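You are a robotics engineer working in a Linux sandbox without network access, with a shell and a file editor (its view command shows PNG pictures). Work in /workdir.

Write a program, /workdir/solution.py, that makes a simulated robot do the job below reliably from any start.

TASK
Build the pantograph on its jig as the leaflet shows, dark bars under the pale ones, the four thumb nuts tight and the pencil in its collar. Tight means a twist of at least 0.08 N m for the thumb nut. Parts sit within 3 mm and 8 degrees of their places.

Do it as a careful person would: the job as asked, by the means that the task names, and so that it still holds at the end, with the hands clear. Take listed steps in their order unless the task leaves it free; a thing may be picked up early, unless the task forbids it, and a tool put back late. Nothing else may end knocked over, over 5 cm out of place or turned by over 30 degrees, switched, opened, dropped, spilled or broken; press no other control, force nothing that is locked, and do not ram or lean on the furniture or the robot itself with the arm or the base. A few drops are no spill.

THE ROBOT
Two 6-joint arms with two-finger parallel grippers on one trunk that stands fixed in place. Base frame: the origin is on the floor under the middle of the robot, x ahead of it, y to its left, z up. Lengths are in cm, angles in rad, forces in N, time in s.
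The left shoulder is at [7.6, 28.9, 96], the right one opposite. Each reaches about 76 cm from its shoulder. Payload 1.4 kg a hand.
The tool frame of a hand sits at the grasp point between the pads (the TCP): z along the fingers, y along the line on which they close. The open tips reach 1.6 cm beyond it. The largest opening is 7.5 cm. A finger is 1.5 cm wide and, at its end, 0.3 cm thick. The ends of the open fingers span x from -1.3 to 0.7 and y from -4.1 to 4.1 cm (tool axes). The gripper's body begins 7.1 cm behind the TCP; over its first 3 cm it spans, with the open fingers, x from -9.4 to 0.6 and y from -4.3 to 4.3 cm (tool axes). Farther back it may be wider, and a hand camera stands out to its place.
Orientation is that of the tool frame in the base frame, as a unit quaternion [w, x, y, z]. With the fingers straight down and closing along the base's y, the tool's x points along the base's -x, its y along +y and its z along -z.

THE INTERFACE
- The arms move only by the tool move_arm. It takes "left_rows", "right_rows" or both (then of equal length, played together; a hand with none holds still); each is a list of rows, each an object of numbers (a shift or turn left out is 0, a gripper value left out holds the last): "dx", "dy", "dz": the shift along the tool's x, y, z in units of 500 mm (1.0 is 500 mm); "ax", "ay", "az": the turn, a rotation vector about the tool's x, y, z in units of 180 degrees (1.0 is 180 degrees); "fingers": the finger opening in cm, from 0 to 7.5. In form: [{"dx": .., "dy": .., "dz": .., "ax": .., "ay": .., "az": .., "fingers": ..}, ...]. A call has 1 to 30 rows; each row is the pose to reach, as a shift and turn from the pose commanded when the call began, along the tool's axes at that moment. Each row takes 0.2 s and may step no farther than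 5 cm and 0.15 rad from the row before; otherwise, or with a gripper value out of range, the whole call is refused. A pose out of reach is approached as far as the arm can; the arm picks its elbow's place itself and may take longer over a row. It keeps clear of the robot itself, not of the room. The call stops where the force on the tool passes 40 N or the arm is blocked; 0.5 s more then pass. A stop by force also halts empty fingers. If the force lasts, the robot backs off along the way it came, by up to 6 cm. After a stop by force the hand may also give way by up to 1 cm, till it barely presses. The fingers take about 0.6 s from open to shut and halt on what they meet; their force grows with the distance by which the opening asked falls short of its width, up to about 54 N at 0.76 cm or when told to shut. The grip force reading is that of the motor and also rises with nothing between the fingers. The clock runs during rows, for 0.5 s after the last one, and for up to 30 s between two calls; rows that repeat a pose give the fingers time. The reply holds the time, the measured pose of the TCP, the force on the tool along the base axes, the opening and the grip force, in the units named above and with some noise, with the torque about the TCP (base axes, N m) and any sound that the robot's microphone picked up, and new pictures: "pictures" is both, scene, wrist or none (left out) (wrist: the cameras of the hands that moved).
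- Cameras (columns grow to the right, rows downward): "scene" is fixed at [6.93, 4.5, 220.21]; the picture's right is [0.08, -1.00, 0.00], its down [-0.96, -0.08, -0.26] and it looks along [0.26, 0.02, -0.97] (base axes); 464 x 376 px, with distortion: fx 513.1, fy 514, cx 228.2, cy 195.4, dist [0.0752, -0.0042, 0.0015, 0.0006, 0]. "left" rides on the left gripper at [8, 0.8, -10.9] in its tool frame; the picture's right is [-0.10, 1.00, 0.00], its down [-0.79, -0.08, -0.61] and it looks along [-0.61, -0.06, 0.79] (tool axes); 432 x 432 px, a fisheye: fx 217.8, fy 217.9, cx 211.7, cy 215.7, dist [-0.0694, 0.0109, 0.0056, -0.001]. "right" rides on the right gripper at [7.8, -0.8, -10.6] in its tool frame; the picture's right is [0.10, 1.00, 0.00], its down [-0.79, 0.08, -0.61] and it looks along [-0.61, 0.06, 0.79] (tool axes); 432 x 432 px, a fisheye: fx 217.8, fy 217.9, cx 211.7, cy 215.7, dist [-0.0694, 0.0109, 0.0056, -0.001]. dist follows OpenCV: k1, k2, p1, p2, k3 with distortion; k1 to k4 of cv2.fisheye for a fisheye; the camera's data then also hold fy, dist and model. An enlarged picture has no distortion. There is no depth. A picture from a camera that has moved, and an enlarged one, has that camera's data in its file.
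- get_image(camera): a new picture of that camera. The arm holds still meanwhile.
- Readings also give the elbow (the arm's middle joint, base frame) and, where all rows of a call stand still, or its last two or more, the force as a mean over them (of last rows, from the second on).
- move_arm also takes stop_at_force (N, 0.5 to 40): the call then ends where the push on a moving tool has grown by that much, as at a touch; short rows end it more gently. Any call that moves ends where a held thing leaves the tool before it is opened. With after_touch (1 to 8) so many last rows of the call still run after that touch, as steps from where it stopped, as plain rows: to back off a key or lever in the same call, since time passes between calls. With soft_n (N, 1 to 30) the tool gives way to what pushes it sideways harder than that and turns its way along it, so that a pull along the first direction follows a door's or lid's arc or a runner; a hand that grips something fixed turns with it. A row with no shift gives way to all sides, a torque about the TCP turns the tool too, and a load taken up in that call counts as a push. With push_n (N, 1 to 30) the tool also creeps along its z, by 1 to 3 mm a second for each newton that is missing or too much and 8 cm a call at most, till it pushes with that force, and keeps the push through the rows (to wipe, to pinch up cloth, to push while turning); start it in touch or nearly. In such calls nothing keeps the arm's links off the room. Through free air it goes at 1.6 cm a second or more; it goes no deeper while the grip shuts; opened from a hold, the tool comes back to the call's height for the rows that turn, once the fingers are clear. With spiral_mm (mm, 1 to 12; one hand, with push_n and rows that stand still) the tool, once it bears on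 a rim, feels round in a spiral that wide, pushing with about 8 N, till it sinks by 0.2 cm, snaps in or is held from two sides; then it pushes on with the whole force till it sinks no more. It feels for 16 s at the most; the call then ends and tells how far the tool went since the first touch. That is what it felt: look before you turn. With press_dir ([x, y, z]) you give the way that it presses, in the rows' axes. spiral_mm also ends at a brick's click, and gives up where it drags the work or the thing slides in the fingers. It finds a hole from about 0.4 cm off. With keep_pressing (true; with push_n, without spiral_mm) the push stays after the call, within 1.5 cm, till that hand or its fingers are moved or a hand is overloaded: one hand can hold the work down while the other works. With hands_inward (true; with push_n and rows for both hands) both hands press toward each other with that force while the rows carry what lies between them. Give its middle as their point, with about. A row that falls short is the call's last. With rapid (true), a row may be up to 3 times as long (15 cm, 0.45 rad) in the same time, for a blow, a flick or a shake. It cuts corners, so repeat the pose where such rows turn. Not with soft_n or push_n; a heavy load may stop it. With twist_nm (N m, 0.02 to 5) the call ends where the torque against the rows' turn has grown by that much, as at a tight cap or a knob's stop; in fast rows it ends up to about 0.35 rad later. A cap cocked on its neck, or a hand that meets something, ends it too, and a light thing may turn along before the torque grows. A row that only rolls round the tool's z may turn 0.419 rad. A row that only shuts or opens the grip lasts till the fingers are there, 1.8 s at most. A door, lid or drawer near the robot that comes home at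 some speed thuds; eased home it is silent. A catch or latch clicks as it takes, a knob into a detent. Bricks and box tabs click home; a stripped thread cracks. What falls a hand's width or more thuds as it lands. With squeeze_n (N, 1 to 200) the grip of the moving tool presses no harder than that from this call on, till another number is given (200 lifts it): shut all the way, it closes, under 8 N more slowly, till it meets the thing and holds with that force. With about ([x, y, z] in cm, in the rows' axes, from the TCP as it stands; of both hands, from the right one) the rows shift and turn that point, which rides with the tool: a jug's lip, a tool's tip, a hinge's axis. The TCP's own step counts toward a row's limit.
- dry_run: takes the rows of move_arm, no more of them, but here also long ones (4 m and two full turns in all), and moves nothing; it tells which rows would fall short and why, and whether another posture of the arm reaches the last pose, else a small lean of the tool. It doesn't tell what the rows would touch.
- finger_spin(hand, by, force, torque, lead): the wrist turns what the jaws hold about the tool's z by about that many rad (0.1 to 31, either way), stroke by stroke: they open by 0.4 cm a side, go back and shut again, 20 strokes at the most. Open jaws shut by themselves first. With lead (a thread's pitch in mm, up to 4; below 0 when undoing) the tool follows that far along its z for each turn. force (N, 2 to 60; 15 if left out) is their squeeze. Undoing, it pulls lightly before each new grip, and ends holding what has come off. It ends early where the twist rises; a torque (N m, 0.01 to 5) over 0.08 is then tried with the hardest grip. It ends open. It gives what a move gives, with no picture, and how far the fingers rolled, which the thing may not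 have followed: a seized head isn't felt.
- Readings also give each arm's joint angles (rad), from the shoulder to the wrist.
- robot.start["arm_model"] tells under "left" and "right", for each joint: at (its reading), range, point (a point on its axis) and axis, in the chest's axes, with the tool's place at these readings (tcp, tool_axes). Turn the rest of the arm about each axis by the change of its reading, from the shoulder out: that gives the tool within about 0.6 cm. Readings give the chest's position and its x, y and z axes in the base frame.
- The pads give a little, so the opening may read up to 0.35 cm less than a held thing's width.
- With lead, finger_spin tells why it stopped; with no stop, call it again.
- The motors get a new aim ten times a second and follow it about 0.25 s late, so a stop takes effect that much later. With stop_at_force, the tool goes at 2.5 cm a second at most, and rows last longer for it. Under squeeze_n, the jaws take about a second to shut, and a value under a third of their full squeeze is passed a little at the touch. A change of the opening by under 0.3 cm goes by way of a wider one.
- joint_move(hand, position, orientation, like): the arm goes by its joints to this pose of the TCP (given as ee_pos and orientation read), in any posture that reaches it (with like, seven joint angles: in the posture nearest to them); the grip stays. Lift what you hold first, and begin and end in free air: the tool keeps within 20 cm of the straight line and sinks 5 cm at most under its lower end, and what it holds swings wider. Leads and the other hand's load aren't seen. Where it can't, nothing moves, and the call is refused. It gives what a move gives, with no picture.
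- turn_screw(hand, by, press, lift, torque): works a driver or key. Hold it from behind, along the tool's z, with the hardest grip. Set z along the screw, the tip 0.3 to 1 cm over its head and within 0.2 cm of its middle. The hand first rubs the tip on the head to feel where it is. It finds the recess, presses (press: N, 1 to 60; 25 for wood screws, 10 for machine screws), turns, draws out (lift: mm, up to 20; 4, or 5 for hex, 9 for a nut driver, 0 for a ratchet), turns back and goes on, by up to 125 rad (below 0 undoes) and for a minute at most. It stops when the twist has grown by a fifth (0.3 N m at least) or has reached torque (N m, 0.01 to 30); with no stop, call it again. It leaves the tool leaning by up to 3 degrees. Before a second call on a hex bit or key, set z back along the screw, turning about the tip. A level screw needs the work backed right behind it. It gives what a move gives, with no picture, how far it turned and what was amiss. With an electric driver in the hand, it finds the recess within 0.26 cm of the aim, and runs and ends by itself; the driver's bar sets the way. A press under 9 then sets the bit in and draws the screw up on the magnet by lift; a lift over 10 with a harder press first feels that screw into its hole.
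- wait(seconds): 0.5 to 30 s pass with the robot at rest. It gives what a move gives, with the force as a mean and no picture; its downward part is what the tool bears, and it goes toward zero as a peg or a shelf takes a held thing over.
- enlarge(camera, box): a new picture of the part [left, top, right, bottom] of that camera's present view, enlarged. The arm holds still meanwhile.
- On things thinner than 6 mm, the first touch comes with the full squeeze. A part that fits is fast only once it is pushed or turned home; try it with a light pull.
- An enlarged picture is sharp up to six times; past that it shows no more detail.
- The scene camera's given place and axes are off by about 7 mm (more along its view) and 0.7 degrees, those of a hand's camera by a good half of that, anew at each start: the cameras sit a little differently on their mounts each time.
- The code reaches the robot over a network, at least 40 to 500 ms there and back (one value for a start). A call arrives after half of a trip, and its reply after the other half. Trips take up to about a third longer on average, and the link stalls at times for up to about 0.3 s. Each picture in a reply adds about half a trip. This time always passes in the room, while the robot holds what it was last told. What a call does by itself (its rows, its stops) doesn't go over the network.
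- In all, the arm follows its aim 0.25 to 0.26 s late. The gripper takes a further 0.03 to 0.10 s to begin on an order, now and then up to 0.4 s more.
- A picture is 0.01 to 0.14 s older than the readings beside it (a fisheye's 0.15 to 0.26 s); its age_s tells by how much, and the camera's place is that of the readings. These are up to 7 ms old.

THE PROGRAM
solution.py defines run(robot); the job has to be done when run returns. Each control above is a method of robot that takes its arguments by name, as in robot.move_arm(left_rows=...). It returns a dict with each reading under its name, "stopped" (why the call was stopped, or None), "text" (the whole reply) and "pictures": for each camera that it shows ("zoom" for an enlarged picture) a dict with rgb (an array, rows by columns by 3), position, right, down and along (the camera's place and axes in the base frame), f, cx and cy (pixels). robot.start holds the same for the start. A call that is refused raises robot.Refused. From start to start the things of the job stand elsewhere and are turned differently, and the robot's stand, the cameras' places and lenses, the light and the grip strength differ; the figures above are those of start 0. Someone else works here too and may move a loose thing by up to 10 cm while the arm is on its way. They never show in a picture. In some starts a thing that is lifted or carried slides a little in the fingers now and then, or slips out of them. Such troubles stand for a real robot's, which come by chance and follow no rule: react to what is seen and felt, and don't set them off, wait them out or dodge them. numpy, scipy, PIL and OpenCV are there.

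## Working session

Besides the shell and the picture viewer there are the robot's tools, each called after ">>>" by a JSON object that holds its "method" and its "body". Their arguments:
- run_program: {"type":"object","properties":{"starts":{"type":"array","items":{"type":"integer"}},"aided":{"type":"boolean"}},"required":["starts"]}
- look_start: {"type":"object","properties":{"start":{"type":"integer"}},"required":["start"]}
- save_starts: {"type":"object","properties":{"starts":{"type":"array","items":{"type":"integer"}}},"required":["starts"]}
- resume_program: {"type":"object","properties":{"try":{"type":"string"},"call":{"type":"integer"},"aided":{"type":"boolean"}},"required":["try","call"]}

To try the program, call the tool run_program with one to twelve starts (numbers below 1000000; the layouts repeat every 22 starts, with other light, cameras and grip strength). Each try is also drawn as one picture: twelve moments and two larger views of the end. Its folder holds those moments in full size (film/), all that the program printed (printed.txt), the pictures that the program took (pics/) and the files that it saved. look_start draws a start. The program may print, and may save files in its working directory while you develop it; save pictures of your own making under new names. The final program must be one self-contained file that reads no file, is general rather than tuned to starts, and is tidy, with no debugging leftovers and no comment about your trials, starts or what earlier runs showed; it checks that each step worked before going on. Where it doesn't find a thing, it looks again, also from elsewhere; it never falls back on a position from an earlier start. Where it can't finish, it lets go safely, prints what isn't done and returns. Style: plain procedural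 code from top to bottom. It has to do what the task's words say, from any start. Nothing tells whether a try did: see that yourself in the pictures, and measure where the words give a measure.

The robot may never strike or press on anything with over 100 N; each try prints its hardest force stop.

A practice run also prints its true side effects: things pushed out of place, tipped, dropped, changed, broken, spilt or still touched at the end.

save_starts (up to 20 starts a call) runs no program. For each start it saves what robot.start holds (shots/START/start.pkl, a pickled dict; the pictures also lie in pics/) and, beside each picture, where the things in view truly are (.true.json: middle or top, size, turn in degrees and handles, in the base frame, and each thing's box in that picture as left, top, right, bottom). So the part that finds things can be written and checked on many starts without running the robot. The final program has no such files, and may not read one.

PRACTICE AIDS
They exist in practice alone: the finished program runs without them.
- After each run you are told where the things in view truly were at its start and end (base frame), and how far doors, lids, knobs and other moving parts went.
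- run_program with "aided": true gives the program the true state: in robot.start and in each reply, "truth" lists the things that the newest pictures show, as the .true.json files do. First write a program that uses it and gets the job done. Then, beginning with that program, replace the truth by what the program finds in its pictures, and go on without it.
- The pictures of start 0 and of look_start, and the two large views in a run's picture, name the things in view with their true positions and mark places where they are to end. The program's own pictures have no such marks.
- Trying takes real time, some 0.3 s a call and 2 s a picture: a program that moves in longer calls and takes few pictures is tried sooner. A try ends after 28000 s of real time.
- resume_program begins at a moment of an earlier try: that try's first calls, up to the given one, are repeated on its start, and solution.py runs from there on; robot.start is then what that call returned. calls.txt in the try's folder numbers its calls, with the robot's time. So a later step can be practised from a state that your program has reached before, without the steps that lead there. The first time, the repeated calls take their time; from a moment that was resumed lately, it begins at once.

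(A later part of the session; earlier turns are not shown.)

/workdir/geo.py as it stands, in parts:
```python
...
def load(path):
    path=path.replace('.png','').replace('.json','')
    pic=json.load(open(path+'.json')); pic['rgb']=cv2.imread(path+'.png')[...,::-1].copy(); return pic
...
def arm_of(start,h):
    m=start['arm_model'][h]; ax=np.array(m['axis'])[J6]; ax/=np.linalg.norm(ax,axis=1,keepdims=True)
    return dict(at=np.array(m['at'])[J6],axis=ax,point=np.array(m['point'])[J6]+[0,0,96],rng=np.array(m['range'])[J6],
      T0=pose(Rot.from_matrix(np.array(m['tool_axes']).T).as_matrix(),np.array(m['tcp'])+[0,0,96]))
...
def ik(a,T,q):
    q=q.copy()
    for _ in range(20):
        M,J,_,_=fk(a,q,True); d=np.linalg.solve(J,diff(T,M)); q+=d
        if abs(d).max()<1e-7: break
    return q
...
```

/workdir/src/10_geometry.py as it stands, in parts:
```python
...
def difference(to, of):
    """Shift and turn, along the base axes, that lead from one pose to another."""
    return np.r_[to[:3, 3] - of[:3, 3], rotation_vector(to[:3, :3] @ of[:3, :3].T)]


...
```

```bash
cd /workdir; cat src/00_head.py src/10_geometry.py src/20_shapes.py src/30_fit.py
```

```text
"""Builds the pantograph on its jig."""
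import functools
import itertools

import cv2
import numpy as np
from numpy.linalg import inv, norm
from scipy.spatial import ConvexHull
from scipy.spatial.transform import Rotation

TABLE = 74.0                      # height of the table top
PITCH = 11.2                      # from hole to hole in a bar
BOARD, SOCKET_FLOOR = 2.0, 1.2    # heights on the jig, above the table
BLOCK, STUD = 2.4, 4.55           # heights on a post
BAR = 0.6                         # thickness of a bar
NUT = 1.4                         # height of a nut
PENCIL = 8.5                      # length of the pencil
POINTS = {name: np.array([7.8 * i, 8.037 * j + 0.5]) for name, (i, j) in dict(
    anchor=(-2, -1), left=(-1, 0), apex=(0, 1), right=(1, 0), ring=(2, -1), base=(0, -1)).items()}
SOCKETS = ("apex", "left", "right", "base")
BARS = {"long dark bar": ("anchor", "left", "apex"), "short dark bar": ("base", "right"),
        "short pale bar": ("left", "base"), "long pale bar": ("apex", "right", "ring")}

# Colours, as logarithms of their ratios to the table's.
WOOD, DARK_WOOD = np.log([1.06, 0.93, 0.73]), np.log([0.60, 0.44, 0.40])
BLACK, STEEL = np.log([0.25, 0.24, 0.25]), np.log([0.72, 0.70, 0.68])
BRASS, RED = np.log([0.80, 0.62, 0.24]), np.log([0.90, 0.32, 0.25])


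# ---------------------------------------------------------------- geometry

def pose(turn=None, place=(0, 0, 0)):
    T = np.eye(4)
    if turn is not None:
        T[:3, :3] = turn
    T[:3, 3] = place
    return T


def rotation(vector):
    return cv2.Rodrigues(np.array(vector, float))[0]


def rotation_vector(turn):
    return Rotation.from_matrix(turn).as_rotvec()


def upright(place, yaw=0.0):
    return pose(rotation([0, 0, yaw]), place)


def shift(x, y, z):
    return pose(None, (x, y, z))


def twist(v):
    """The pose of a shift v[:3] and a turn v[3:]."""
    return pose(rotation(v[3:6]), v[:3])


def untwist(T):
    return np.r_[T[:3, 3], rotation_vector(T[:3, :3])]


def difference(to, of):
    """Shift and turn, along the base axes, that lead from one pose to another."""
    return np.r_[to[:3, 3] - of[:3, 3], rotation_vector(to[:3, :3] @ of[:3, :3].T)]


def displaced(T, v):
    return pose(rotation(v[3:]) @ T[:3, :3], T[:3, 3] + v[:3])


def apply(T, points):
    return np.asarray(points, float) @ T[:3, :3].T + T[:3, 3]


def adjoint(T):
    """Takes a small twist in the frame T to the frame that T is given in."""
    A = np.zeros((6, 6))
    A[:3, :3] = A[3:, 3:] = T[:3, :3]
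    A[:3, 3:] = np.cross(T[:3, 3], T[:3, :3].T).T
    return A


def unit(v):
    v = np.asarray(v, float)
    return v / (norm(v, axis=-1, keepdims=True) + 1e-12)


def yaw_of(T):
    return np.arctan2(T[1, 0], T[0, 0])


def wrapped(angle, period=2 * np.pi):
    return (angle + period / 2) % period - period / 2


def spread(x, y, z, about_x, about_y, about_z):
    """A pose covariance from deviations in cm and degrees."""
    return np.diag(np.r_[x, y, z, np.radians([about_x, about_y, about_z])] ** 2)


# ---------------------------------------------------------------- cameras

def given_camera(pic):
    axes = np.array([pic["right"], pic["down"], pic["along"]], float).T
    return pose(Rotation.from_matrix(axes).as_matrix(), pic["position"])


def lens_scale(k, s):
    return 1 + s * (k[0] + s * (k[1] + s * (k[2] + s * k[3])))


def radial_lens(k, a, b):
    s = np.minimum(a * a + b * b, 4)
    scale = lens_scale([k[0], k[1], k[4], 0], s)
    return (a * scale + 2 * k[2] * a * b + k[3] * (s + 2 * a * a),
            b * scale + k[2] * (s + 2 * b * b) + 2 * k[3] * a * b)


def project(pic, points):
    """Pixels of points given in the camera's frame."""
    x, y, z = np.moveaxis(np.asarray(points, float), -1, 0)
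    if pic.get("model") == "fisheye":
        r = np.hypot(x, y) + 1e-12
        angle = np.minimum(np.arctan2(r, z), 1.7)
        scale = angle * lens_scale(pic["dist"], angle * angle) / r
        a, b = x * scale, y * scale
    else:
        a, b = x / np.maximum(z, 1e-2), y / np.maximum(z, 1e-2)
        if "dist" in pic:
            a, b = radial_lens(pic["dist"], a, b)
    return np.stack([pic["f"] * a + pic["cx"], pic.get("fy", pic["f"]) * b + pic["cy"]], -1)


def rays(pic, pixels):
    """Unit directions, in the camera's frame, of pixels."""
    pixels = np.asarray(pixels, float)
    a = (pixels[..., 0] - pic["cx"]) / pic["f"]
    b = (pixels[..., 1] - pic["cy"]) / pic.get("fy", pic["f"])
    if pic.get("model") == "fisheye":
        angle = r = np.hypot(a, b) + 1e-12
        for _ in range(8):
            angle = r / lens_scale(pic["dist"], angle * angle)
        return np.stack([a / r * np.sin(angle), b / r * np.sin(angle), np.cos(angle)], -1)
    x, y = a, b
    for _ in range(6 if "dist" in pic else 0):
        u, v = radial_lens(pic["dist"], x, y)
        x, y = x + a - u, y + b - v
    return unit(np.stack([x, y, np.ones_like(x)], -1))


def in_picture(pic, pixels, margin=3):
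    rows, columns = pic["rgb"].shape[:2]
    u, v = pixels[..., 0], pixels[..., 1]
    inside = (u > margin) & (v > margin) & (u < columns - 1 - margin) & (v < rows - 1 - margin)
    if pic.get("model") == "fisheye":
        inside &= np.hypot(u - pic["cx"], v - pic["cy"]) < 1.02 * pic["f"] - margin
    return inside


def sample(image, pixels):
    pixels = np.asarray(pixels, np.float32)
    return cv2.remap(image, pixels[..., 0], pixels[..., 1], cv2.INTER_CUBIC, borderMode=cv2.BORDER_REPLICATE)


# ---------------------------------------------------------------- shapes
# A shape is a list of convex solids and a table of points along its edges. A row of the table holds
# the point, the edge's direction, the normals and colours of the faces left and right of it, the
# length that the point stands for, the width of a printed line (else 0) and how true the edge is.

def shaded(colour, normal):
    return colour + (normal[2] - 1) * np.array([0.30, 0.34, 0.40])


def edge_points(a, b, normals, colours, step, width=0.0, slack=0.015):
    a, b = np.array(a, float), np.array(b, float)
    count = max(1, int(round(norm(b - a) / step)))
    points = a + (b - a) * (np.arange(count)[:, None] + 0.5) / count
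    rest = np.r_[unit(b - a), normals[0], normals[1], colours[0], colours[1], norm(b - a) / count, width, slack]
    return np.c_[points, np.tile(rest, (count, 1))]


def solid(corners, colour, step=0.15, slack=0.015, matt=True, where=None):
    """The convex hull of some corners; where(points) picks the edge points that are to be used."""
    corners = np.array(corners, float)
    hull = ConvexHull(corners)
    normals = hull.equations[:, :3]
    table = []
    for face, (triangle, neighbours) in enumerate(zip(hull.simplices, hull.neighbors)):
        for k, other in enumerate(neighbours):
            if other > face and normals[face] @ normals[other] < 0.9999:
                a, b = corners[triangle[k - 2]], corners[triangle[k - 1]]
                if (b - a) @ np.cross(normals[face], normals[other]) < 0:
                    a, b = b, a
                pair = normals[[face, other]]
                table.append(edge_points(a, b, pair, [shaded(colour, n) if matt else colour for n in pair],
                                         step, slack=slack))
    table = np.vstack(table)
    middle = corners.mean(0)
    body = dict(planes=np.unique(hull.equations.round(5), axis=0), colour=colour, middle=middle,
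                radius=norm(corners - middle, axis=1).max(), corners=corners)
    return [body], table if where is None else table[where(table[:, :3])]


def mark(line, inner, outer, step=0.15, width=0.0, normal=(0, 0, 1), slack=0.01):
    """A line on a surface, with one colour to its left (or, with a width, on it) and one beside."""
    return [], np.vstack([edge_points(a, b, (normal, normal), (inner, outer), step, width, slack)
                          for a, b in zip(line[:-1], line[1:])])


def shape(*pieces):
    return dict(solids=[s for solids, _ in pieces for s in solids], edges=np.vstack([e for _, e in pieces]))


def circle(radius, z, middle=(0, 0), count=24):
    angles = np.linspace(0, 2 * np.pi, count + 1)
    radius /= np.cos(np.pi / count)
    return np.c_[middle[0] + radius * np.cos(angles), middle[1] + radius * np.sin(angles), np.full(count + 1, z)]


def turned(profile, middle=(0, 0), count=24):
    return np.vstack([circle(radius, z, middle, count)[:-1] for radius, z in profile])


def box(xs, ys, zs):
    return list(itertools.product(xs, ys, zs))


def jig_shape():
    anchor, ring = POINTS["anchor"], POINTS["ring"]
    pieces = [solid(box((-18.48, 18.48), (-11.47, 11.47), (0.15, BOARD - 0.02)), WOOD, 0.5, 0.05,
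                    where=lambda p: p[:, 2] > 1.9),
              solid(turned([(1.6, BOARD), (1.6, 2.35), (0.9, 2.58)], anchor), STEEL, 0.4, 0.05, False),
              solid(turned([(0.9, 2.5), (0.9, 3.6)], anchor), STEEL, 0.4, 0.05, False),
              solid(turned([(0.28, 3.6), (0.28, 4.72), (0.18, 4.9)], anchor, 16), STEEL, 0.2, 0.03, False),
              solid(turned([(1.2, BOARD), (1.2, 4.18)], ring), WOOD, 0.3, 0.03),
              mark(circle(0.63, 4.18, ring), WOOD - 0.8, WOOD, slack=0.02)]
    pieces[0][0][0]["hollows"] = 0.6
    for names in BARS.values():
        a, b = POINTS[names[0]], POINTS[names[-1]]
        across = unit(b - a)[::-1] * [1.405, -1.405]
        for side in (across, -across):
            pieces.append(mark([[*(a + side), BOARD], [*(b + side), BOARD]], WOOD - 0.6, WOOD, 0.4, 0.035))
    for name in SOCKETS:
        for k in range(4):
            T = upright([*POINTS[name], BOARD], k * np.pi / 2)
            chamfer = T[:3, :3] @ unit([-1, 0, 0.75])
            pieces.append(mark(apply(T, [[0.85, -0.7, -0.2], [0.85, 0.7, -0.2]]), WOOD - 0.45, WOOD, 0.2,
                               normal=chamfer, slack=0.04))
            pieces.append(mark(apply(T, [[1, -0.8, 0], [1, 0.8, 0]]), WOOD - 0.45, WOOD, 0.2,
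                               normal=-chamfer, slack=0.015))
    return shape(*pieces)


def post_shape():
    return shape(solid(box((-0.785, 0.785), (-0.785, 0.785), (0.015, BLOCK - 0.015)), BLACK, matt=False),
                 solid(turned([(0.3, BLOCK), (0.3, 3.5), (0.275, 4.38), (0.18, STUD)], count=16), STEEL,
                       0.1, 0.02, False))


def nut_shape():
    return shape(solid(turned([(1.02, 0.5), (1.11, 0.6), (1.11, 1.29), (1.0, NUT)], count=36), BRASS, matt=False),
                 solid(turned([(0.7, 0), (0.7, 0.5)]), BRASS, matt=False),
                 mark(circle(0.33, NUT, count=16), BRASS - [0.6, 0.6, 0.1], BRASS))


def bar_shape(name):
    holes = (np.arange(len(BARS[name])) - (len(BARS[name]) - 1) / 2) * PITCH
    colour, ink = (DARK_WOOD, WOOD) if "dark" in name else (WOOD, BLACK)
    ends = [turned([(0.99, 0.01), (0.99, BAR - 0.01)], (x, 0)) for x in (holes[0] - 0.25, holes[-1] + 0.25)]
    pieces = [solid(np.vstack(ends), colour, 0.3, 0.025)]
    for x, point in zip(holes, BARS[name]):
        if point == "ring":
            pieces += [solid(turned([(0.8, BAR), (0.8, 1.97)], (x, 0)), BRASS, matt=False),
                       mark(circle(0.41, 2.0, (x, 0), 16), BRASS - [0.7, 0.7, 0.2], BRASS)]
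        else:
            pieces += [mark(circle(0.6, BAR, (x, 0)), BRASS, colour),
                       mark(circle(0.35, BAR, (x, 0), 16), colour - 0.5, BRASS, slack=0.02)]
    for k in range(6 * (len(holes) - 1)):
        if k % 6:
            x = holes[0] + k * PITCH / 6
            pieces.append(mark([[x, -0.45, BAR], [x, 0.45, BAR]], ink, colour, width=0.07))
    return shape(*pieces)


@functools.cache
def hand_shape(opening):
    """The fingers and the gripper's body, in the tool frame."""
    pieces = [solid(box((-9, 0.6), (-4.8, 4.8), (-9, -6.3)), BLACK, where=lambda p: p[:, 2] > 0),
              solid(box((-7.5, -1), (-3, 3), (-19, -9)), BLACK, where=lambda p: p[:, 2] > 0)]
    # Sections of a finger: z, front, back, inner face, outer face at the front and at the back.
    cuts = [(1.6, 0.5, -0.74, 0.01, 0.24, 0.24), (1.52, 0.6, -0.8, 0.015, 0.275, 0.24),
            (-1.22, 0.6, -3.28, 0.135, 0.77, 0.5), (-4.0, 0.6, -5.8, 0.258, 1.94, 0.7),
            (-6.3, 0.6, -9.4, 0.26, 2.6, 1.0)]
    for side in (-1, 1):
        for part in (cuts[:3], cuts[2:4], cuts[3:]):
            corners = [(x, side * (y + opening / 2), z) for z, front, back, inner, thick, thin in part
                       for x, y in ((front, inner), (front, thick), (back, inner), (back, thin))]
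            pieces.append(solid(corners, BLACK, 0.1, matt=False,
                                where=lambda p: (p[:, 2] > -3.9) & (p[:, 0] > -4)))
    return shape(*pieces)


SHAPES = {"jig": jig_shape(), "post": post_shape(), "nut": nut_shape(),
          "pencil": shape(solid(turned([(0.375, 1.2), (0.375, PENCIL)], count=16), RED, matt=False),
                          solid(turned([(0.03, 0), (0.37, 1.2)], count=16), WOOD, slack=0.05)),
          "block": shape(solid(turned([(2.19, 0), (2.19, 3.98)], count=36), WOOD, 0.3, 0.03)),
          **{name: bar_shape(name) for name in BARS}}


# ---------------------------------------------------------------- fitting shapes to pictures

HUES = np.array([[1 / 3, 1 / 3, 1 / 3], [1.3, 0, -1.3], [-1, 2, -1]]).T    # lightness, warmth, greenness


def cast(points, bodies):
    """For points in the camera's frame: whether a body hides them, and the colour behind them."""
    distance, direction = norm(points, axis=1), unit(points)
    hidden, behind = np.zeros(len(points), bool), np.zeros((len(points), 3))
    nearest = np.full(len(points), np.inf)
    for form, T in bodies:
        eye, along = -T[:3, 3] @ T[:3, :3], direction @ T[:3, :3]
        for body in form["solids"]:
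            to_middle = body["middle"] - eye
            near = np.flatnonzero(to_middle @ to_middle - (along @ to_middle) ** 2 < body["radius"] ** 2)
            if not len(near):
                continue
            slope = along[near] @ body["planes"][:, :3].T + 1e-12
            reach = -(body["planes"] @ np.r_[eye, 1]) / slope
            enter = np.where(slope < 0, reach, 0).max(1)
            leave = np.where(slope > 0, reach, np.inf).min(1)
            hidden[near] |= np.minimum(leave, distance[near]) - enter > 0.08 + body.get("hollows", 0)
            first = (leave - enter > 0.05) & (leave > distance[near] + 0.05) & (enter < nearest[near])
            nearest[near[first]], behind[near[first]] = enter[first], body["colour"]
    return hidden, behind


def visible_edges(pics, frame, group, others):
    """Points (in the frame), directions, contrasts and sizes of the edges that should show."""
    rows = []
    for form, T in group:
        edges = form["edges"]
        view = inv(frame @ T)[:3, 3] - edges[:, :3]
        facing = np.c_[(view * edges[:, 6:9]).sum(1), (view * edges[:, 9:12]).sum(1)] > 0
        points = apply(T, edges[:, :3])
        keep = facing.any(1) & ~(facing.all(1) & (edges[:, 12] == edges[:, 15]))
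        keep &= np.any([in_picture(pic, project(pic, apply(frame, points))) for pic in pics], 0)
        rows.append(np.c_[points, edges[:, 3:6] @ T[:3, :3].T, edges[:, 12:], facing][keep])
    rows = np.vstack(rows)
    hidden, behind = cast(apply(frame, rows[:, :3]), [(form, frame @ T) for form, T in group] + others)
    left = np.where(rows[:, 15:16] > 0, rows[:, 6:9], behind)
    right = np.where(rows[:, 16:17] > 0, rows[:, 9:12], behind)
    contrast = (right - left) @ HUES
    return np.c_[rows[:, :6], contrast, rows[:, 12:15]][~hidden & (norm(contrast, axis=1) > 0.15)]


def smooth_colours(pic):
    if "smooth" not in pic:
        pic["smooth"] = cv2.GaussianBlur(pic["rgb"].astype(np.float32), (0, 0), 0.6)
    return pic["smooth"]


def edge_matches(pic, frame, edges, root):
    """Looks across each edge for the three best steps in colour. root spans the doubt about the frame."""
    edges = edges[in_picture(pic, project(pic, apply(frame, edges[:, :3])))]
    if not len(edges):
        return np.zeros((0, 14))
    points, contrast, (length, width, slack) = edges[:, :3], edges[:, 6:9], edges[:, 9:12].T
    pixels = project(pic, apply(frame, points))
    run = (project(pic, apply(frame, points + 1e-3 * edges[:, 3:6])) - pixels) / 1e-3
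    along = unit(run)
    across = along[:, ::-1] * [-1, 1]
    lever = np.stack([((project(pic, apply(frame, points + 1e-3 * axis)) - pixels) * across).sum(1) / 1e-3
                      for axis in np.eye(3)], 1)
    jacobian = np.c_[lever, np.cross(points, lever)]
    scale = norm(lever, axis=1)
    reach = np.clip(2.5 * np.percentile(norm(jacobian @ root, axis=1), 80), 3, 70)
    step = np.maximum(0.5 if reach < 25 else 1.0, width * scale / 4)
    count = int(reach / step.min()) + 5
    offsets = np.arange(-count, count + 1) * step[:, None]
    line = pixels[:, None] + offsets[..., None] * across[:, None]
    span = np.clip(length * norm(run, axis=1) / 3, 0.5, 2)[:, None, None] * along[:, None]
    profile = np.mean([sample(smooth_colours(pic), line + k * span) for k in (-1, 0, 1)], 0)
    hues, light = np.log(np.maximum(profile, 0) + 10) @ HUES, profile.sum(2)
    is_line = (width > 0)[:, None]
    change = np.where(is_line[..., None], (hues[:, 8:] + hues[:, :-8]) / 2 - hues[:, 4:-4], hues[:, 8:] - hues[:, :-8])
    sharp = np.where(is_line, (light[:, 7:-1] + light[:, 1:-7] - 2 * light[:, 4:-4]) * np.sign(contrast[:, :1]),
                     norm(profile[:, 6:-2] - profile[:, 2:-6], axis=2))
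    agree = np.maximum((change * unit(contrast)[:, None]).sum(2), 0)
    lopsided = np.where(is_line, 0.5 * norm(hues[:, 8:] - hues[:, :-8], axis=2), 0)
    expected = norm(contrast, axis=1) * np.where(width > 0, np.clip(width * scale / 2.5, 0.1, 1), 1)
    score = np.minimum(agree / (0.6 * expected[:, None]), 1) ** 2
    score *= np.minimum(1.15 * agree / (np.hypot(norm(change, axis=2), 2 * lopsided) + 1e-6), 1) ** 2
    before, at, after = sharp[:, :-2], sharp[:, 1:-1], sharp[:, 2:]
    score = score[:, 1:-1] * ((at >= before) & (at > after))
    exact = offsets[:, 5:-5] + step[:, None] * np.clip(0.5 * (after - before) / (2 * at - before - after + 1e-6), -1, 1)
    best = np.argsort(-score * np.exp(-0.5 * (exact / (reach + 1)) ** 2), axis=1)[:, :3]
    weight = np.minimum(length * norm(run, axis=1), 5) / 5 * np.minimum(norm(contrast, axis=1) / 0.4, 1)
    return np.c_[jacobian, np.take_along_axis(exact, best, 1), np.take_along_axis(score, best, 1), weight,
                 np.hypot(0.35, slack * scale)]


def settle(matches, root, start, tries, search):
    """The most likely change (in units of root) from the expected pose, its doubt and the share of edges met."""
    J = matches[:, :6] @ root
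    offsets, scores = matches[:, 6:9] + (J @ start)[:, None], matches[:, 9:12]
    weight, noise = matches[:, 12], matches[:, 13]
    x = start + search * np.random.default_rng(0).normal(size=(tries, 6)) * (np.arange(tries) > 0)[:, None]
    for width in np.r_[0.5 * search * 0.7 ** np.arange(12 if search else 0), 0, 0, 0]:
        sigma = np.hypot(noise, width * norm(J, axis=1))
        likely = scores * np.exp(-0.5 * ((offsets - (x @ J.T)[..., None]) / (1.6 * sigma[:, None])) ** 2)
        share = likely / (likely.sum(2, keepdims=True) + 0.15) * (0.3 * weight / sigma ** 2)[:, None]
        information = np.eye(6) + (J.T * share.sum(2)[:, None]) @ J
        x = np.linalg.solve(information, ((share * offsets).sum(2) @ J)[..., None])[..., 0]
    met = likely.max(2) @ weight
    k = np.argmax(met - 0.5 * (x * x).sum(1))
    return x[k], inv(information[k]), met[k] / weight.sum()


def fit(pics, frame, group, others, doubt):
    """Fits the pose, in the camera's frame, of a rigid group of shapes to pictures from one place.

    group holds shapes with their poses in the frame, others those of further bodies in the camera's;
    doubt is the covariance of the frame along its own axes. Gives pose, doubt and share of edges met.
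    """
    root = np.linalg.cholesky(doubt + 1e-12 * np.eye(6))
    x, left, met = np.zeros(6), np.eye(6), 0.0
    for search, tries in ((1.0, 24), (0.25, 2), (0.0, 1), (0.0, 1)):
        now = frame @ twist(root @ x)
        edges = visible_edges(pics, now, group, others)
        window = root * search if search else 1.5 * root @ np.linalg.cholesky(left)
        matches = np.vstack([edge_matches(pic, now, edges, window) for pic in pics])
        if matches[:, 12].sum() < 2:
            return frame, doubt, 0.0
        x, left, met = settle(matches, root, x, tries, search)
    return frame @ twist(root @ x), root @ left @ root.T, met
```

```bash
cd /workdir; cat lib.py geo.py exp_head.py t4.py
```

```text
import glob,os,pickle,json,time
os.environ['OPENBLAS_NUM_THREADS']='1'
from geo import load,save,tile,plot,read,rz
for f in sorted(glob.glob('/workdir/src/*.py')): exec(compile(open(f).read(),f,'exec'))
def overlay(pic,frame,group,others,sc=1.5,im=None,col=(0,255,255)):
    if im is None: im=cv2.resize(pic['rgb'],None,fx=sc,fy=sc,interpolation=cv2.INTER_CUBIC)
    E=visible_edges([pic],frame,group,others)
    for p in project(pic,apply(frame,E[:,:3])): cv2.circle(im,tuple((((p+.5)*sc-.5)*16).astype(int).tolist()),8,col,-1,cv2.LINE_AA,4)
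    return im
def label(im,t): cv2.putText(im,str(t),(2,12),0,.45,(0,0,0),3); cv2.putText(im,str(t),(2,12),0,.45,(0,255,0)); return im
def true_pose(t): return upright([*t['centre'][:2],t['foot_top_z'][0]],np.radians(t['yaw']))
import numpy as np, cv2, json, pickle
from scipy.spatial.transform import Rotation as Rot
def pose(R,p):
    T=np.eye(4); T[:3,:3]=R; T[:3,3]=p; return T
def rz(a): return Rot.from_rotvec([0,0,a]).as_matrix()
def apply(T,P): return np.asarray(P,float)@T[:3,:3].T+T[:3,3]
inv=np.linalg.inv
def cam_pose(pic):
    R=np.array([pic['right'],pic['down'],pic['along']],float).T
    return pose(Rot.from_matrix(R).as_matrix(),pic['position'])
def project(pic,P):
    P=np.asarray(P,float); x,y,z=P[...,0],P[...,1],P[...,2]
    m=pic.get('model')
    if m=='fisheye':
        r=np.hypot(x,y)+1e-12; th=np.arctan2(r,z); k=pic['dist']; t2=th*th
        s=th*(1+t2*(k[0]+t2*(k[1]+t2*(k[2]+t2*k[3]))))/r
        a,b=x*s,y*s
    else:
        z=np.maximum(z,1e-3); a,b=x/z,y/z
        if m=='radial':
            k=pic['dist']; r2=a*a+b*b; s=1+r2*(k[0]+r2*(k[1]+r2*k[4]))
            a,b=a*s+2*k[2]*a*b+k[3]*(r2+2*a*a), b*s+k[2]*(r2+2*b*b)+2*k[3]*a*b
    return np.stack([pic['f']*a+pic['cx'],pic.get('fy',pic['f'])*b+pic['cy']],-1)
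def rays(pic,uv):
    uv=np.asarray(uv,float); a=(uv[...,0]-pic['cx'])/pic['f']; b=(uv[...,1]-pic['cy'])/pic.get('fy',pic['f'])
    m=pic.get('model')
    if m=='fisheye':
        rd=np.hypot(a,b)+1e-12; th=rd.copy(); k=pic['dist']
        for _ in range(12):
            t2=th*th; th=rd/(1+t2*(k[0]+t2*(k[1]+t2*(k[2]+t2*k[3]))))
        return np.stack([a/rd*np.sin(th),b/rd*np.sin(th),np.cos(th)],-1)
    if m=='radial':
        k=pic['dist']; x,y=a.copy(),b.copy()
        for _ in range(10):
            r2=x*x+y*y; s=1+r2*(k[0]+r2*(k[1]+r2*k[4]))
            x,y=(a-2*k[2]*x*y-k[3]*(r2+2*x*x))/s,(b-k[2]*(r2+2*y*y)-2*k[3]*x*y)/s
        a,b=x,y
    d=np.stack([a,b,np.ones_like(a)],-1); return d/np.linalg.norm(d,axis=-1,keepdims=True)
def load(path):
    path=path.replace('.png','').replace('.json','')
    pic=json.load(open(path+'.json')); pic['rgb']=cv2.imread(path+'.png')[...,::-1].copy(); return pic
def save(path,rgb): cv2.imwrite(path,np.ascontiguousarray(np.clip(rgb,0,255).astype(np.uint8)[...,::-1]))
def rectify(pic,Tco,xs,ys,z):
    X,Y=np.meshgrid(xs,ys); uv=project(pic,apply(Tco,np.stack([X,Y,np.full_like(X,z)],-1))).astype(np.float32)
    return cv2.remap(pic['rgb'],uv[...,0],uv[...,1],cv2.INTER_CUBIC)
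def tile(ims,cols):
    h=max(i.shape[0] for i in ims); w=max(i.shape[1] for i in ims); rows=(len(ims)+cols-1)//cols
    W=np.zeros((h*rows,w*cols,3),np.uint8)
    for k,i in enumerate(ims):
        if i.ndim==2: i=np.dstack([i]*3)
        W[(k//cols)*h:(k//cols)*h+i.shape[0],(k%cols)*w:(k%cols)*w+i.shape[1]]=np.clip(i,0,255)
    return W
J6=[0,1,3,4,5,6]
def read(r,h):
    q=list(r[h+'_orientation']); return pose(Rot.from_quat(q[1:]+q[:1]).as_matrix(),r[h+'_ee_pos'])
def arm_of(start,h):
    m=start['arm_model'][h]; ax=np.array(m['axis'])[J6]; ax/=np.linalg.norm(ax,axis=1,keepdims=True)
    return dict(at=np.array(m['at'])[J6],axis=ax,point=np.array(m['point'])[J6]+[0,0,96],rng=np.array(m['range'])[J6],
      T0=pose(Rot.from_matrix(np.array(m['tool_axes']).T).as_matrix(),np.array(m['tcp'])+[0,0,96]))
def fk(a,q,jac=False):
    T=np.eye(4); A=[];P=[]
    for i in range(6):
        A.append(T[:3,:3]@a['axis'][i]); P.append(apply(T,a['point'][i]))
        R=cv2.Rodrigues(a['axis'][i]*(q[i]-a['at'][i]))[0]
        T=T@pose(R,a['point'][i]-R@a['point'][i])
    T=T@a['T0']
    if not jac: return T
    A=np.array(A);P=np.array(P)
    return T,np.vstack([np.cross(A,T[:3,3]-P).T,A.T]),A,P
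def diff(T1,T0): return np.r_[T1[:3,3]-T0[:3,3],Rot.from_matrix(T1[:3,:3]@T0[:3,:3].T).as_rotvec()]
def ik(a,T,q):
    q=q.copy()
    for _ in range(20):
        M,J,_,_=fk(a,q,True); d=np.linalg.solve(J,diff(T,M)); q+=d
        if abs(d).max()<1e-7: break
    return q
np.set_printoptions(suppress=True,linewidth=200,precision=3)
def plot(series,w=600,h=330,title=''):
    im=np.full((h,w,3),255,np.uint8); X=np.concatenate([s[0] for s in series]); Y=np.concatenate([s[1] for s in series])
    x0,x1,y0,y1=X.min(),X.max()+1e-9,Y.min(),Y.max()+1e-9
    cols=[(200,0,0),(0,130,0),(0,0,220),(200,120,0),(150,0,150),(0,150,150),(0,0,0),(120,120,120)]
    for k,s in enumerate(series):
        P=np.stack([45+(np.array(s[0])-x0)/(x1-x0)*(w-55),h-20-(np.array(s[1])-y0)/(y1-y0)*(h-40)],1).astype(np.int32)
        if len(s)<3: cv2.polylines(im,[P],False,cols[k%8],1,cv2.LINE_AA)
        for p in P: cv2.circle(im,tuple(map(int,p)),2,cols[k%8],-1)
    for t,p in ((f'{y1:.2f}',(0,25)),(f'{y0:.2f}',(0,h-20)),(f'{x0:.2f}',(40,h-5)),(f'{x1:.2f}',(w-50,h-5)),(title,(w//3,12))): cv2.putText(im,t,p,0,.4,(0,0,0))
    return im
import numpy as np, cv2, pickle, time
from scipy.spatial.transform import Rotation as Rot
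inv=np.linalg.inv
def pose(R,p):
    T=np.eye(4); T[:3,:3]=R; T[:3,3]=p; return T
def rz(a): return Rot.from_rotvec([0,0,a]).as_matrix()
def ry(a): return Rot.from_rotvec([0,a,0]).as_matrix()
def rx(a): return Rot.from_rotvec([a,0,0]).as_matrix()
def apply(T,P): return np.asarray(P,float)@T[:3,:3].T+T[:3,3]
def down(yaw,tilt=0): return rz(np.radians(yaw))@ry(np.pi-np.radians(tilt))
def cam_pose(pic):
    R=np.array([pic['right'],pic['down'],pic['along']],float).T
    return pose(Rot.from_matrix(R).as_matrix(),pic['position'])
def project(pic,P):
    P=np.asarray(P,float); x,y,z=P[...,0],P[...,1],P[...,2]
    m=pic.get('model')
    if m=='fisheye':
        r=np.hypot(x,y)+1e-12; th=np.arctan2(r,z); k=pic['dist']; t2=th*th
        s=th*(1+t2*(k[0]+t2*(k[1]+t2*(k[2]+t2*k[3]))))/r
        a,b=x*s,y*s
    else:
        z=np.maximum(z,1e-3); a,b=x/z,y/z
        if m=='radial':
            k=pic['dist']; r2=a*a+b*b; s=1+r2*(k[0]+r2*(k[1]+r2*k[4]))
            a,b=a*s+2*k[2]*a*b+k[3]*(r2+2*a*a), b*s+k[2]*(r2+2*b*b)+2*k[3]*a*b
    return np.stack([pic['f']*a+pic['cx'],pic.get('fy',pic['f'])*b+pic['cy']],-1)
LOG=[]; S={}
def read(r,h):
    q=list(r[h+'_orientation']); return pose(Rot.from_quat(q[1:]+q[:1]).as_matrix(),r[h+'_ee_pos'])
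def call(name,tag='',**kw):
    t0=time.time()
    r=getattr(S['robot'],name)(**kw)
    if 'left_ee_pos' in r or 'right_ee_pos' in r: S['last']={**S['last'],**r}
    LOG.append(dict(name=name,tag=tag,kw=kw,r=dict(r),cmd={h:S[h].copy() for h in('left','right')},wall=time.time()-t0,last={k:v for k,v in S['last'].items() if k!='pictures'}))
    return r
def begin(robot):
    S['robot']=robot; S['last']=robot.start
    for h in('left','right'): S[h]=read(robot.start,h)
    LOG.append(dict(name='start',tag='',kw={},r=dict(robot.start),cmd={h:S[h].copy() for h in('left','right')},wall=0,last={k:v for k,v in S['last'].items() if k!='pictures'}))
def row(T0,T,f=None):
    D=inv(T0)@T; v=Rot.from_matrix(D[:3,:3]).as_rotvec()/np.pi; p=D[:3,3]/50
    d=dict(dx=p[0],dy=p[1],dz=p[2],ax=v[0],ay=v[1],az=v[2]); d={k:float(x) for k,x in d.items()}
    if f is not None: d['fingers']=f
    return d
def go(h,T,f=None,step=4.0,hold=0,tag='',**kw):
    T0=S[h]; w=Rot.from_matrix(T0[:3,:3].T@T[:3,:3]).as_rotvec(); d=T[:3,3]-T0[:3,3]
    n=int(max(1,np.ceil(np.linalg.norm(d)/step),np.ceil(np.linalg.norm(w)/0.13)))
    rows=[row(T0,pose(T0[:3,:3]@Rot.from_rotvec(w*k/n).as_matrix(),T0[:3,3]+d*k/n),f) for k in range(1,n+1)]
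    rows+=[rows[-1]]*hold
    S[h]=T.copy()
    r=call('move_arm',tag,**{h+'_rows':rows},**kw)
    M=read(r,h); e=M[:3,3]-T[:3,3]; a=np.degrees(Rot.from_matrix(M[:3,:3]@T[:3,:3].T).as_rotvec())
    say(len(LOG)-1,h,tag,T[:3,3].round(2),'err',e.round(2),a.round(1),'F',r[h+'_ft_force'],r[h+'_ft_torque'],'w',r[h+'_grip_width'],r[h+'_finger_force'],r['stopped'])
    return r
def zoom_at(cam,pic,P,half,tag=''):
    uv=project(pic,apply(inv(cam_pose(pic)),P)); H,W=pic['rgb'].shape[:2]
    u=np.clip(uv[0],half,W-half); v=np.clip(uv[1],half*H/W,H-half*H/W)
    return call('enlarge',tag,camera=cam,box=[int(u-half),int(v-half*H/W),int(u+half),int(v+half*H/W)])
def run(robot):
    begin(robot)
    try: body(robot)
    finally: pickle.dump(LOG,open('log.pkl','wb'))
J6=[0,1,3,4,5,6]
def arm_of(start,h):
    m=start['arm_model'][h]; ax=np.array(m['axis'])[J6]; ax/=np.linalg.norm(ax,axis=1,keepdims=True)
    return dict(at=np.array(m['at'])[J6],axis=ax,point=np.array(m['point'])[J6]+[0,0,96],rng=np.array(m['range'])[J6],
      T0=pose(Rot.from_matrix(np.array(m['tool_axes']).T).as_matrix(),np.array(m['tcp'])+[0,0,96]))
def fk(a,q,jac=False):
    T=np.eye(4); A=[];P=[]
    for i in range(6):
        A.append(T[:3,:3]@a['axis'][i]); P.append(apply(T,a['point'][i]))
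        R=cv2.Rodrigues(a['axis'][i]*(q[i]-a['at'][i]))[0]
        T=T@pose(R,a['point'][i]-R@a['point'][i])
    T=T@a['T0']
    if not jac: return T
    A=np.array(A);P=np.array(P)
    return T,np.vstack([np.cross(A,T[:3,3]-P).T,A.T]),A,P
def diff(T1,T0): return np.r_[T1[:3,3]-T0[:3,3],Rot.from_matrix(T1[:3,:3]@T0[:3,:3].T).as_rotvec()]
def ik(a,T,q):
    q=q.copy()
    for _ in range(20):
        M,J,_,_=fk(a,q,True); d=np.linalg.solve(J,diff(T,M)); q+=d
        if abs(d).max()<1e-7: break
    return q
np.set_printoptions(suppress=True,linewidth=200,precision=3)
def say(*a): print(*a,file=open('say.txt','a'))
from lib import *
ims=[];OUT={}
for run in('005_start10','005_start32','008_start9'):
  L=pickle.load(open(f'runs/{run}/log.pkl','rb')); J=true_pose(L[0]['r']['truth'][0])
  for h in('right','left'):
    ls=[l for l in L if l['name']=='move_arm' and h in l['r']['pictures']]
    if not ls: continue
    Ms=[]
    for l in ls[:3]:
        p=l['r']['pictures'][h]; M0=inv(given_camera(p))@read(l['r'],h)
        M,c,m=fit([p],M0,[(hand_shape(l['r'][h+'_grip_width']),pose())],[],spread(.3,.3,.3,.3,.3,.3)); print(untwist(inv(M0)@M),round(m,2)); Ms.append(M)
    M=Ms[0]; out=[]; t0=time.time()
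    for k,l in enumerate(ls):
        p=l['r']['pictures'][h]; T=read(l['r'],h); o=[(hand_shape(l['r'][h+'_grip_width']),M)]; g=[(SHAPES['jig'],inv(T)@J)]
        F,c,m=fit([p],M,g,o,spread(.7,.7,.7,3,3,3))
        Tt=T@inv(F)@M; out.append(dict(T=T,Tt=Tt,c=c,m=m,r={k:v for k,v in l['r'].items() if k!='pictures'},cmd=l['cmd'][h],tag=l['tag']))
        if k%13==2: ims.append(label(overlay(p,F,g,o,1.1),f'{run} {h} {k} {m:.2f}'))
    print(run,h,(time.time()-t0)/len(ls),np.array([o['m'] for o in out]).round(2)); OUT[run,h]=(L[0]['r']['arm_model'],out)
pickle.dump(OUT,open('tmp/cal.pkl','wb'))
save('tmp/a.png',tile(ims[:8],4))
```

View /workdir/start0/pics/000_scene.png

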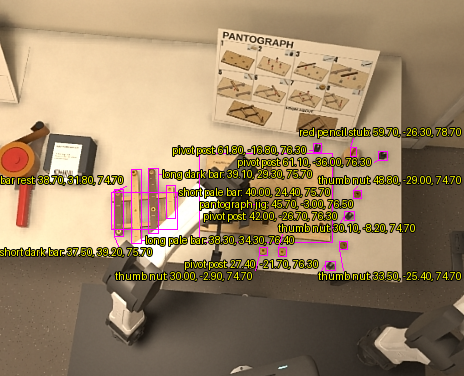

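```bash
cd /workdir; cat > t5.py <<'EOF'
from lib import *
import geo
O=pickle.load(open('tmp/cal.pkl','rb'))
for (run,h),(am,out) in O.items():
    a=geo.arm_of({'arm_model':am},h)
    print(run,h,len(out))
    if run=='005_start10' and h=='right': print(a)
    for o in out[:45:3]:
        q=np.array(o['r'][h+'_joint angles'])[geo.J6]
        q=geo.ik(a,o['T'],q); qt=geo.ik(a,o['Tt'],q); qc=geo.ik(a,o['cmd'],q)
        d=difference(o['Tt'],o['T'])
        print(np.degrees(q).round(0),'d',d[:3].round(2),np.degrees(d[3:]).round(1),'dq',np.degrees(qt-q).round(2),'lag',np.degrees(qc-q).round(1),round(o['m'],2))
EOF
python3 t5.py
```

```text
005_start10 right 26
{'at': array([-0.787,  0.082,  1.651,  1.409,  1.573, -0.773]), 'axis': array([[ 0.   ,  0.   ,  1.   ],
       [ 0.708,  0.706,  0.   ],
       [ 0.708,  0.706,  0.   ],
       [ 0.708,  0.706,  0.   ],
       [-0.706,  0.708,  0.   ],
       [-0.002, -0.001, -1.   ]]), 'point': array([[  6.  , -30.  ,  91.91],
       [  7.41, -31.41,  96.  ],
       [  8.93, -32.94, 122.31],
       [ 26.69, -50.74, 124.28],
       [ 29.48, -53.54, 116.88],
       [ 26.68, -50.75, 113.35]]), 'rng': array([[-2.583,  3.019],
       [-1.536,  2.059],
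       [ 0.035,  3.054],
       [-1.536,  1.536],
       [ 0.035,  3.107],
       [-2.059,  2.059]]), 'T0': array([[ -1.   ,   0.014,  -0.002,  22.26 ],
       [  0.014,   1.   ,  -0.001, -50.7  ],
       [  0.002,  -0.001,  -1.   , 100.26 ],
       [  0.   ,   0.   ,   0.   ,   1.   ]])}
[ 23.   2. 120.  36.  87.  -6.] d [-0.33 -0.05  0.28] [ 1.8 -1.9  2.5] dq [-0.6  -2.82  2.77 -2.24 -2.1  -2.47] lag [-0.1  1.  -0.7 -1.9  0.5  0.6] 0.54
[26. 48. 53. 68. 93. 14.] d [-0.09  0.18  0.36] [ 1.7 -1.6  2.2] dq [-0.01 -3.01  4.56 -3.81 -1.25 -1.96] lag [-0.4  1.1 -0.4  0.3 -0.7  0.8] 0.62
[39. 27. 87. 30. 92.  2.] d [-0.41 -0.04  0.54] [ 1.  -1.4  1.8] dq [ 0.07 -2.32  2.88 -2.29 -0.97 -1.5 ] lag [ 0.3 -0.1 -1.6 -0.6 -0.6 -0.6] 0.6
[ 26.  18. 103.  25.  97.  10.] d [-0.51 -0.01  0.47] [ 0.8 -1.3  3. ] dq [-0.22 -2.47  2.8  -2.11 -1.96 -2.53] lag [-0.3 -1.8  1.7 -1.6  0.7  0.6] 0.63
[ 38.  18. 116.  23.  95.  11.] d [-0.41  0.18  0.37] [ 1.5 -1.1  2.6] dq [ 0.18 -2.13  2.38 -2.18 -1.46 -2.03] lag [-0.2 -1.3  0.8 -1.1 -0.1  0.7] 0.52
[20. 45. 71. 39. 86. -9.] d [-0.13 -0.02  0.44] [ 1.1 -2.1  2.1] dq [-0.26 -2.67  4.25 -3.74 -1.39 -1.99] lag [-0.4  1.1 -0.9  0.7 -0.8 -0.9] 0.45
[ 12.  14. 109.  19.  86.  -5.] d [-0.4  -0.05  0.51] [ 0.4 -2.2  2.6] dq [-0.44 -2.51  2.97 -2.52 -1.88 -2.44] lag [-0.3 -1.6  1.3 -1.6  0.2  0.8] 0.49
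[ 45.  44.  69.  31.  82. -11.] d [-0.15 -0.06  0.51] [ 1.6 -2.1  1.5] dq [-0.05 -2.74  4.63 -4.29 -0.73 -1.44] lag [ 0.3  1.1 -0.6  0.6 -0.9 -1.1] 0.75
[ 21.  38.  71.  58.  84. -23.] d [-0.07  0.08  0.17] [ 1.8 -1.8  1.7] dq [-0.29 -2.57  3.99 -3.57 -1.51 -1.63] lag [-0.3 -2.  -1.   0.8 -0.9 -0.9] 0.48
005_start10 left 26
[ 28.  26. 103.  26.  96.  14.] d [-0.29  0.58 -0.14] [-0.3  1.5  0.1] dq [-0.96 -0.07  0.14  1.06 -1.23 -0.42] lag [-0.3  1.  -0.9 -1.4  0.9  0.3] 0.65
[30. 41. 59. 64. 96. 18.] d [ 0.05  0.6  -0.05] [-0.   1.3  0.7] dq [-0.91  0.66 -1.11  1.55 -0.69 -0.03] lag [ 0.3  1.  -1.3  0.9 -0.6 -0.8] 0.72
[ 40.  17. 102.  39.  93.   6.] d [-0.12  0.83 -0.34] [0.4 1.4 0.7] dq [-1.12 -0.03  0.57  0.75 -0.71 -0.14] lag [ 0.4 -1.5  1.4 -1.4 -0.7 -0.9] 0.63
[43. 46. 67. 37. 93.  6.] d [ 0.11  0.79 -0.38] [0.4 1.3 0.1] dq [-0.95  0.18  0.16  0.84 -0.94 -0.45] lag [ 0.2  1.6 -1.6  1.4  0.9  0.9] 0.8
[ 30.  41.  78.  64.  91. -21.] d [0.06 0.31 0.01] [-0.4  1.1  1.1] dq [-0.85  0.56 -0.88  1.04 -0.88  0.16] lag [-0.3  1.4 -1.4  1.1  0.8 -0.6] 0.63
[ 35.  25.  85.  68.  85. -64.] d [ 0.03  0.68 -0.13] [0.1 1.6 1.2] dq [-1.26  0.66 -0.66  1.38 -0.77  0.  ] lag [ 0.3 -1.4  0.5 -0.2 -0.7 -0.9] 0.66
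[ 42.  25. 104.  23.  78. -23.] d [-0.04  0.99 -0.29] [0.6 1.5 0.6] dq [-1.2  -0.07  0.39  1.27 -0.75 -0.27] lag [ 0.1  1.4 -1.5 -0.7 -1.  -0.6] 0.66
[ 31.  30.  97.  20.  83. -10.] d [-0.33  0.62 -0.49] [0.1 1.7 0.2] dq [-0.79  0.25  0.26  1.03 -1.01 -0.13] lag [-0.3 -1.8  0.9 -1.1 -1.  -0.7] 0.63
[ 29.  37.  86.  53.  88. -33.] d [-0.08  0.41  0.02] [-0.   1.3  0.8] dq [-0.74  0.47 -0.78  1.39 -0.61  0.11] lag [-0.3  1.6 -1.7  1.1 -0.1 -0.7] 0.63
005_start32 right 26
[ 23.   2. 120.  35.  87.  -7.] d [-0.26  0.    0.33] [ 1.6 -2.1  2.1] dq [-0.4  -2.76  2.63 -2.26 -1.69 -2.04] lag [ 0.2  1.  -0.8 -1.2  0.8  0.9] 0.58
[26. 47. 54. 68. 93. 14.] d [-0.04  0.14  0.32] [ 1.5 -1.6  2.1] dq [-0.03 -2.83  4.3  -3.69 -1.08 -1.94] lag [-0.1  1.4 -1.5  0.9 -0.7  0.7] 0.68
[39. 27. 87. 30. 92.  3.] d [-0.29 -0.02  0.48] [ 0.9 -1.4  1.8] dq [ 0.05 -2.03  2.6  -2.28 -0.86 -1.57] lag [ 0.1 -0.1 -1.1 -0.6 -0.6 -0.9] 0.68
[ 25.  17. 104.  24.  97.  10.] d [-0.43  0.03  0.45] [ 0.8 -1.5  2.9] dq [-0.18 -2.41  2.82 -2.41 -1.83 -2.49] lag [ 0.1 -1.1  0.7 -1.   1.   1. ] 0.67
[ 38.  18. 116.  23.  95.  10.] d [-0.39  0.23  0.36] [ 1.5 -1.2  2.5] dq [ 0.28 -2.04  2.31 -2.23 -1.3  -1.86] lag [-0.4 -1.4  1.  -1.  -0.2  0.8] 0.58
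[ 20.  44.  72.  38.  86. -10.] d [-0.1  -0.    0.46] [ 1.2 -2.1  2. ] dq [-0.24 -2.64  4.19 -3.8  -1.32 -1.8 ] lag [-0.3  1.8 -2.   1.3 -0.6 -0.6] 0.63
[ 12.  14. 110.  18.  86.  -5.] d [-0.36 -0.04  0.49] [ 0.3 -2.1  2.6] dq [-0.36 -2.33  2.73 -2.34 -1.69 -2.42] lag [-0.4 -1.5  0.8 -0.8  0.1  0.8] 0.64
[ 45.  43.  70.  31.  82. -11.] d [-0.06  0.05  0.53] [ 1.4 -2.1  1.4] dq [ 0.06 -2.23  3.62 -3.63 -0.42 -1.34] lag [ 0.2  1.9 -1.7  1.  -1.  -1.1] 0.78
[ 21.  38.  70.  58.  84. -23.] d [-0.08  0.07  0.04] [ 1.7 -1.6  1.6] dq [-0.29 -2.32  3.87 -3.48 -1.5  -1.6 ] lag [-0.2 -1.7 -0.9  0.6 -0.8 -1. ] 0.62
005_start32 left 26
[ 28.  26. 104.  25.  96.  13.] d [-0.31  0.56 -0.18] [-0.4  1.7 -0.2] dq [-1.01  0.03  0.04  1.17 -1.48 -0.65] lag [ 0.1  1.1 -1.6 -0.6  1.   0.7] 0.61
[30. 41. 59. 63. 96. 19.] d [ 0.06  0.61 -0.02] [-0.2  1.5  0.5] dq [-1.03  0.81 -1.45  1.82 -1.08 -0.24] lag [ 0.2  0.8 -1.3  1.5 -1.  -0.9] 0.69
[ 40.  17. 102.  38.  93.   6.] d [-0.14  0.86 -0.28] [0.3 1.6 0.7] dq [-1.2  -0.06  0.44  1.01 -0.9  -0.23] lag [ 0.5 -1.4  0.8 -0.9 -0.9 -1. ] 0.64
[43. 46. 67. 37. 93.  6.] d [ 0.09  0.79 -0.32] [ 0.5  1.3 -0.4] dq [-0.97  0.18 -0.01  1.08 -1.18 -0.94] lag [ 0.4  1.6 -1.2  1.3  1.   0.8] 0.79
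[ 30.  41.  78.  64.  91. -21.] d [-0.01  0.37 -0.03] [-0.3  1.4  1. ] dq [-0.91  0.71 -0.98  1.33 -1.    0.02] lag [-0.   1.5 -1.4  1.2  0.9 -0.7] 0.64
[ 35.  25.  85.  68.  85. -64.] d [ 0.04  0.69 -0.04] [0.4 1.8 1.1] dq [-1.23  0.98 -1.28  2.04 -0.71 -0.17] lag [ 0.5 -1.5  0.7 -0.2 -0.7 -0.9] 0.63
[ 42.  26. 104.  23.  78. -22.] d [-0.04  1.04 -0.27] [0.7 1.7 0.6] dq [-1.3   0.01  0.15  1.66 -0.87 -0.36] lag [ 0.2  1.2 -1.3 -0.9 -1.1 -0.8] 0.54
[ 31.  30.  98.  20.  83. -10.] d [-0.38  0.72 -0.42] [0.3 2.2 0.1] dq [-0.9   0.32 -0.18  1.89 -1.16 -0.25] lag [-0.3 -1.8  0.6 -0.9 -1.1 -1. ] 0.61
[ 29.  37.  86.  53.  88. -33.] d [-0.08  0.4  -0.01] [-0.2  1.4  1. ] dq [-0.82  0.55 -0.85  1.41 -0.81  0.27] lag [-0.2  1.4 -1.2  0.9 -0.3 -0.6] 0.6
008_start9 right 24
[24. 43. 79. 47. 90.  4.] d [ 0.01 -0.34  0.06] [-0.6 -0.5  2.8] dq [-0.06 -0.5   0.74 -0.43  0.13 -2.96] lag [-0.1  1.1  0.6 -0.8  0.5  0.3] 0.55
[24. 43. 79. 47. 90.  4.] d [-0.01 -0.33  0.12] [-0.6 -0.5  2.8] dq [-0.03 -0.61  0.77 -0.38  0.19 -2.91] lag [-0.1  0.9  0.9 -0.8  0.5  0.3] 0.68
[24. 45. 82. 42. 91.  4.] d [-0.14 -0.47  0.12] [-0.8  0.   2.7] dq [-0.09 -0.49  0.58  0.21  0.26 -2.92] lag [ 0.5  1.6  0.2 -0.4  0.8  0.7] 0.65
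[24. 46. 82. 42. 91.  4.] d [-0.17 -0.43  0.13] [-0.7  0.1  2.8] dq [-0.07 -0.51  0.6   0.22  0.16 -2.99] lag [ 0.5  1.6 -0.1 -0.1  0.8  1.1] 0.57
[24. 46. 81. 43. 91.  4.] d [-0.2  -0.45  0.13] [-0.7  0.1  2.8] dq [-0.08 -0.56  0.69  0.22  0.15 -2.97] lag [ 0.5  1.5  0.2 -0.6  0.7  0.5] 0.66
[24. 46. 81. 43. 91.  4.] d [-0.05 -0.45  0.14] [-0.8 -0.1  2.8] dq [-0.12 -0.45  0.49  0.11  0.24 -3.01] lag [ 0.4  1.4  1.  -0.8  0.7  0.3] 0.66
[24. 46. 82. 43. 91.  4.] d [-0.03 -0.41  0.16] [-0.7 -0.3  2.7] dq [-0.08 -0.55  0.6  -0.06  0.26 -2.9 ] lag [ 0.6  1.6  0.3 -0.5  0.8  0.8] 0.66
[24. 46. 81. 43. 91.  4.] d [-0.05 -0.45  0.13] [-0.7 -0.2  2.8] dq [-0.12 -0.5   0.6  -0.    0.23 -3.02] lag [ 0.3  1.6  0.7 -0.8  0.6  0.6] 0.66
```

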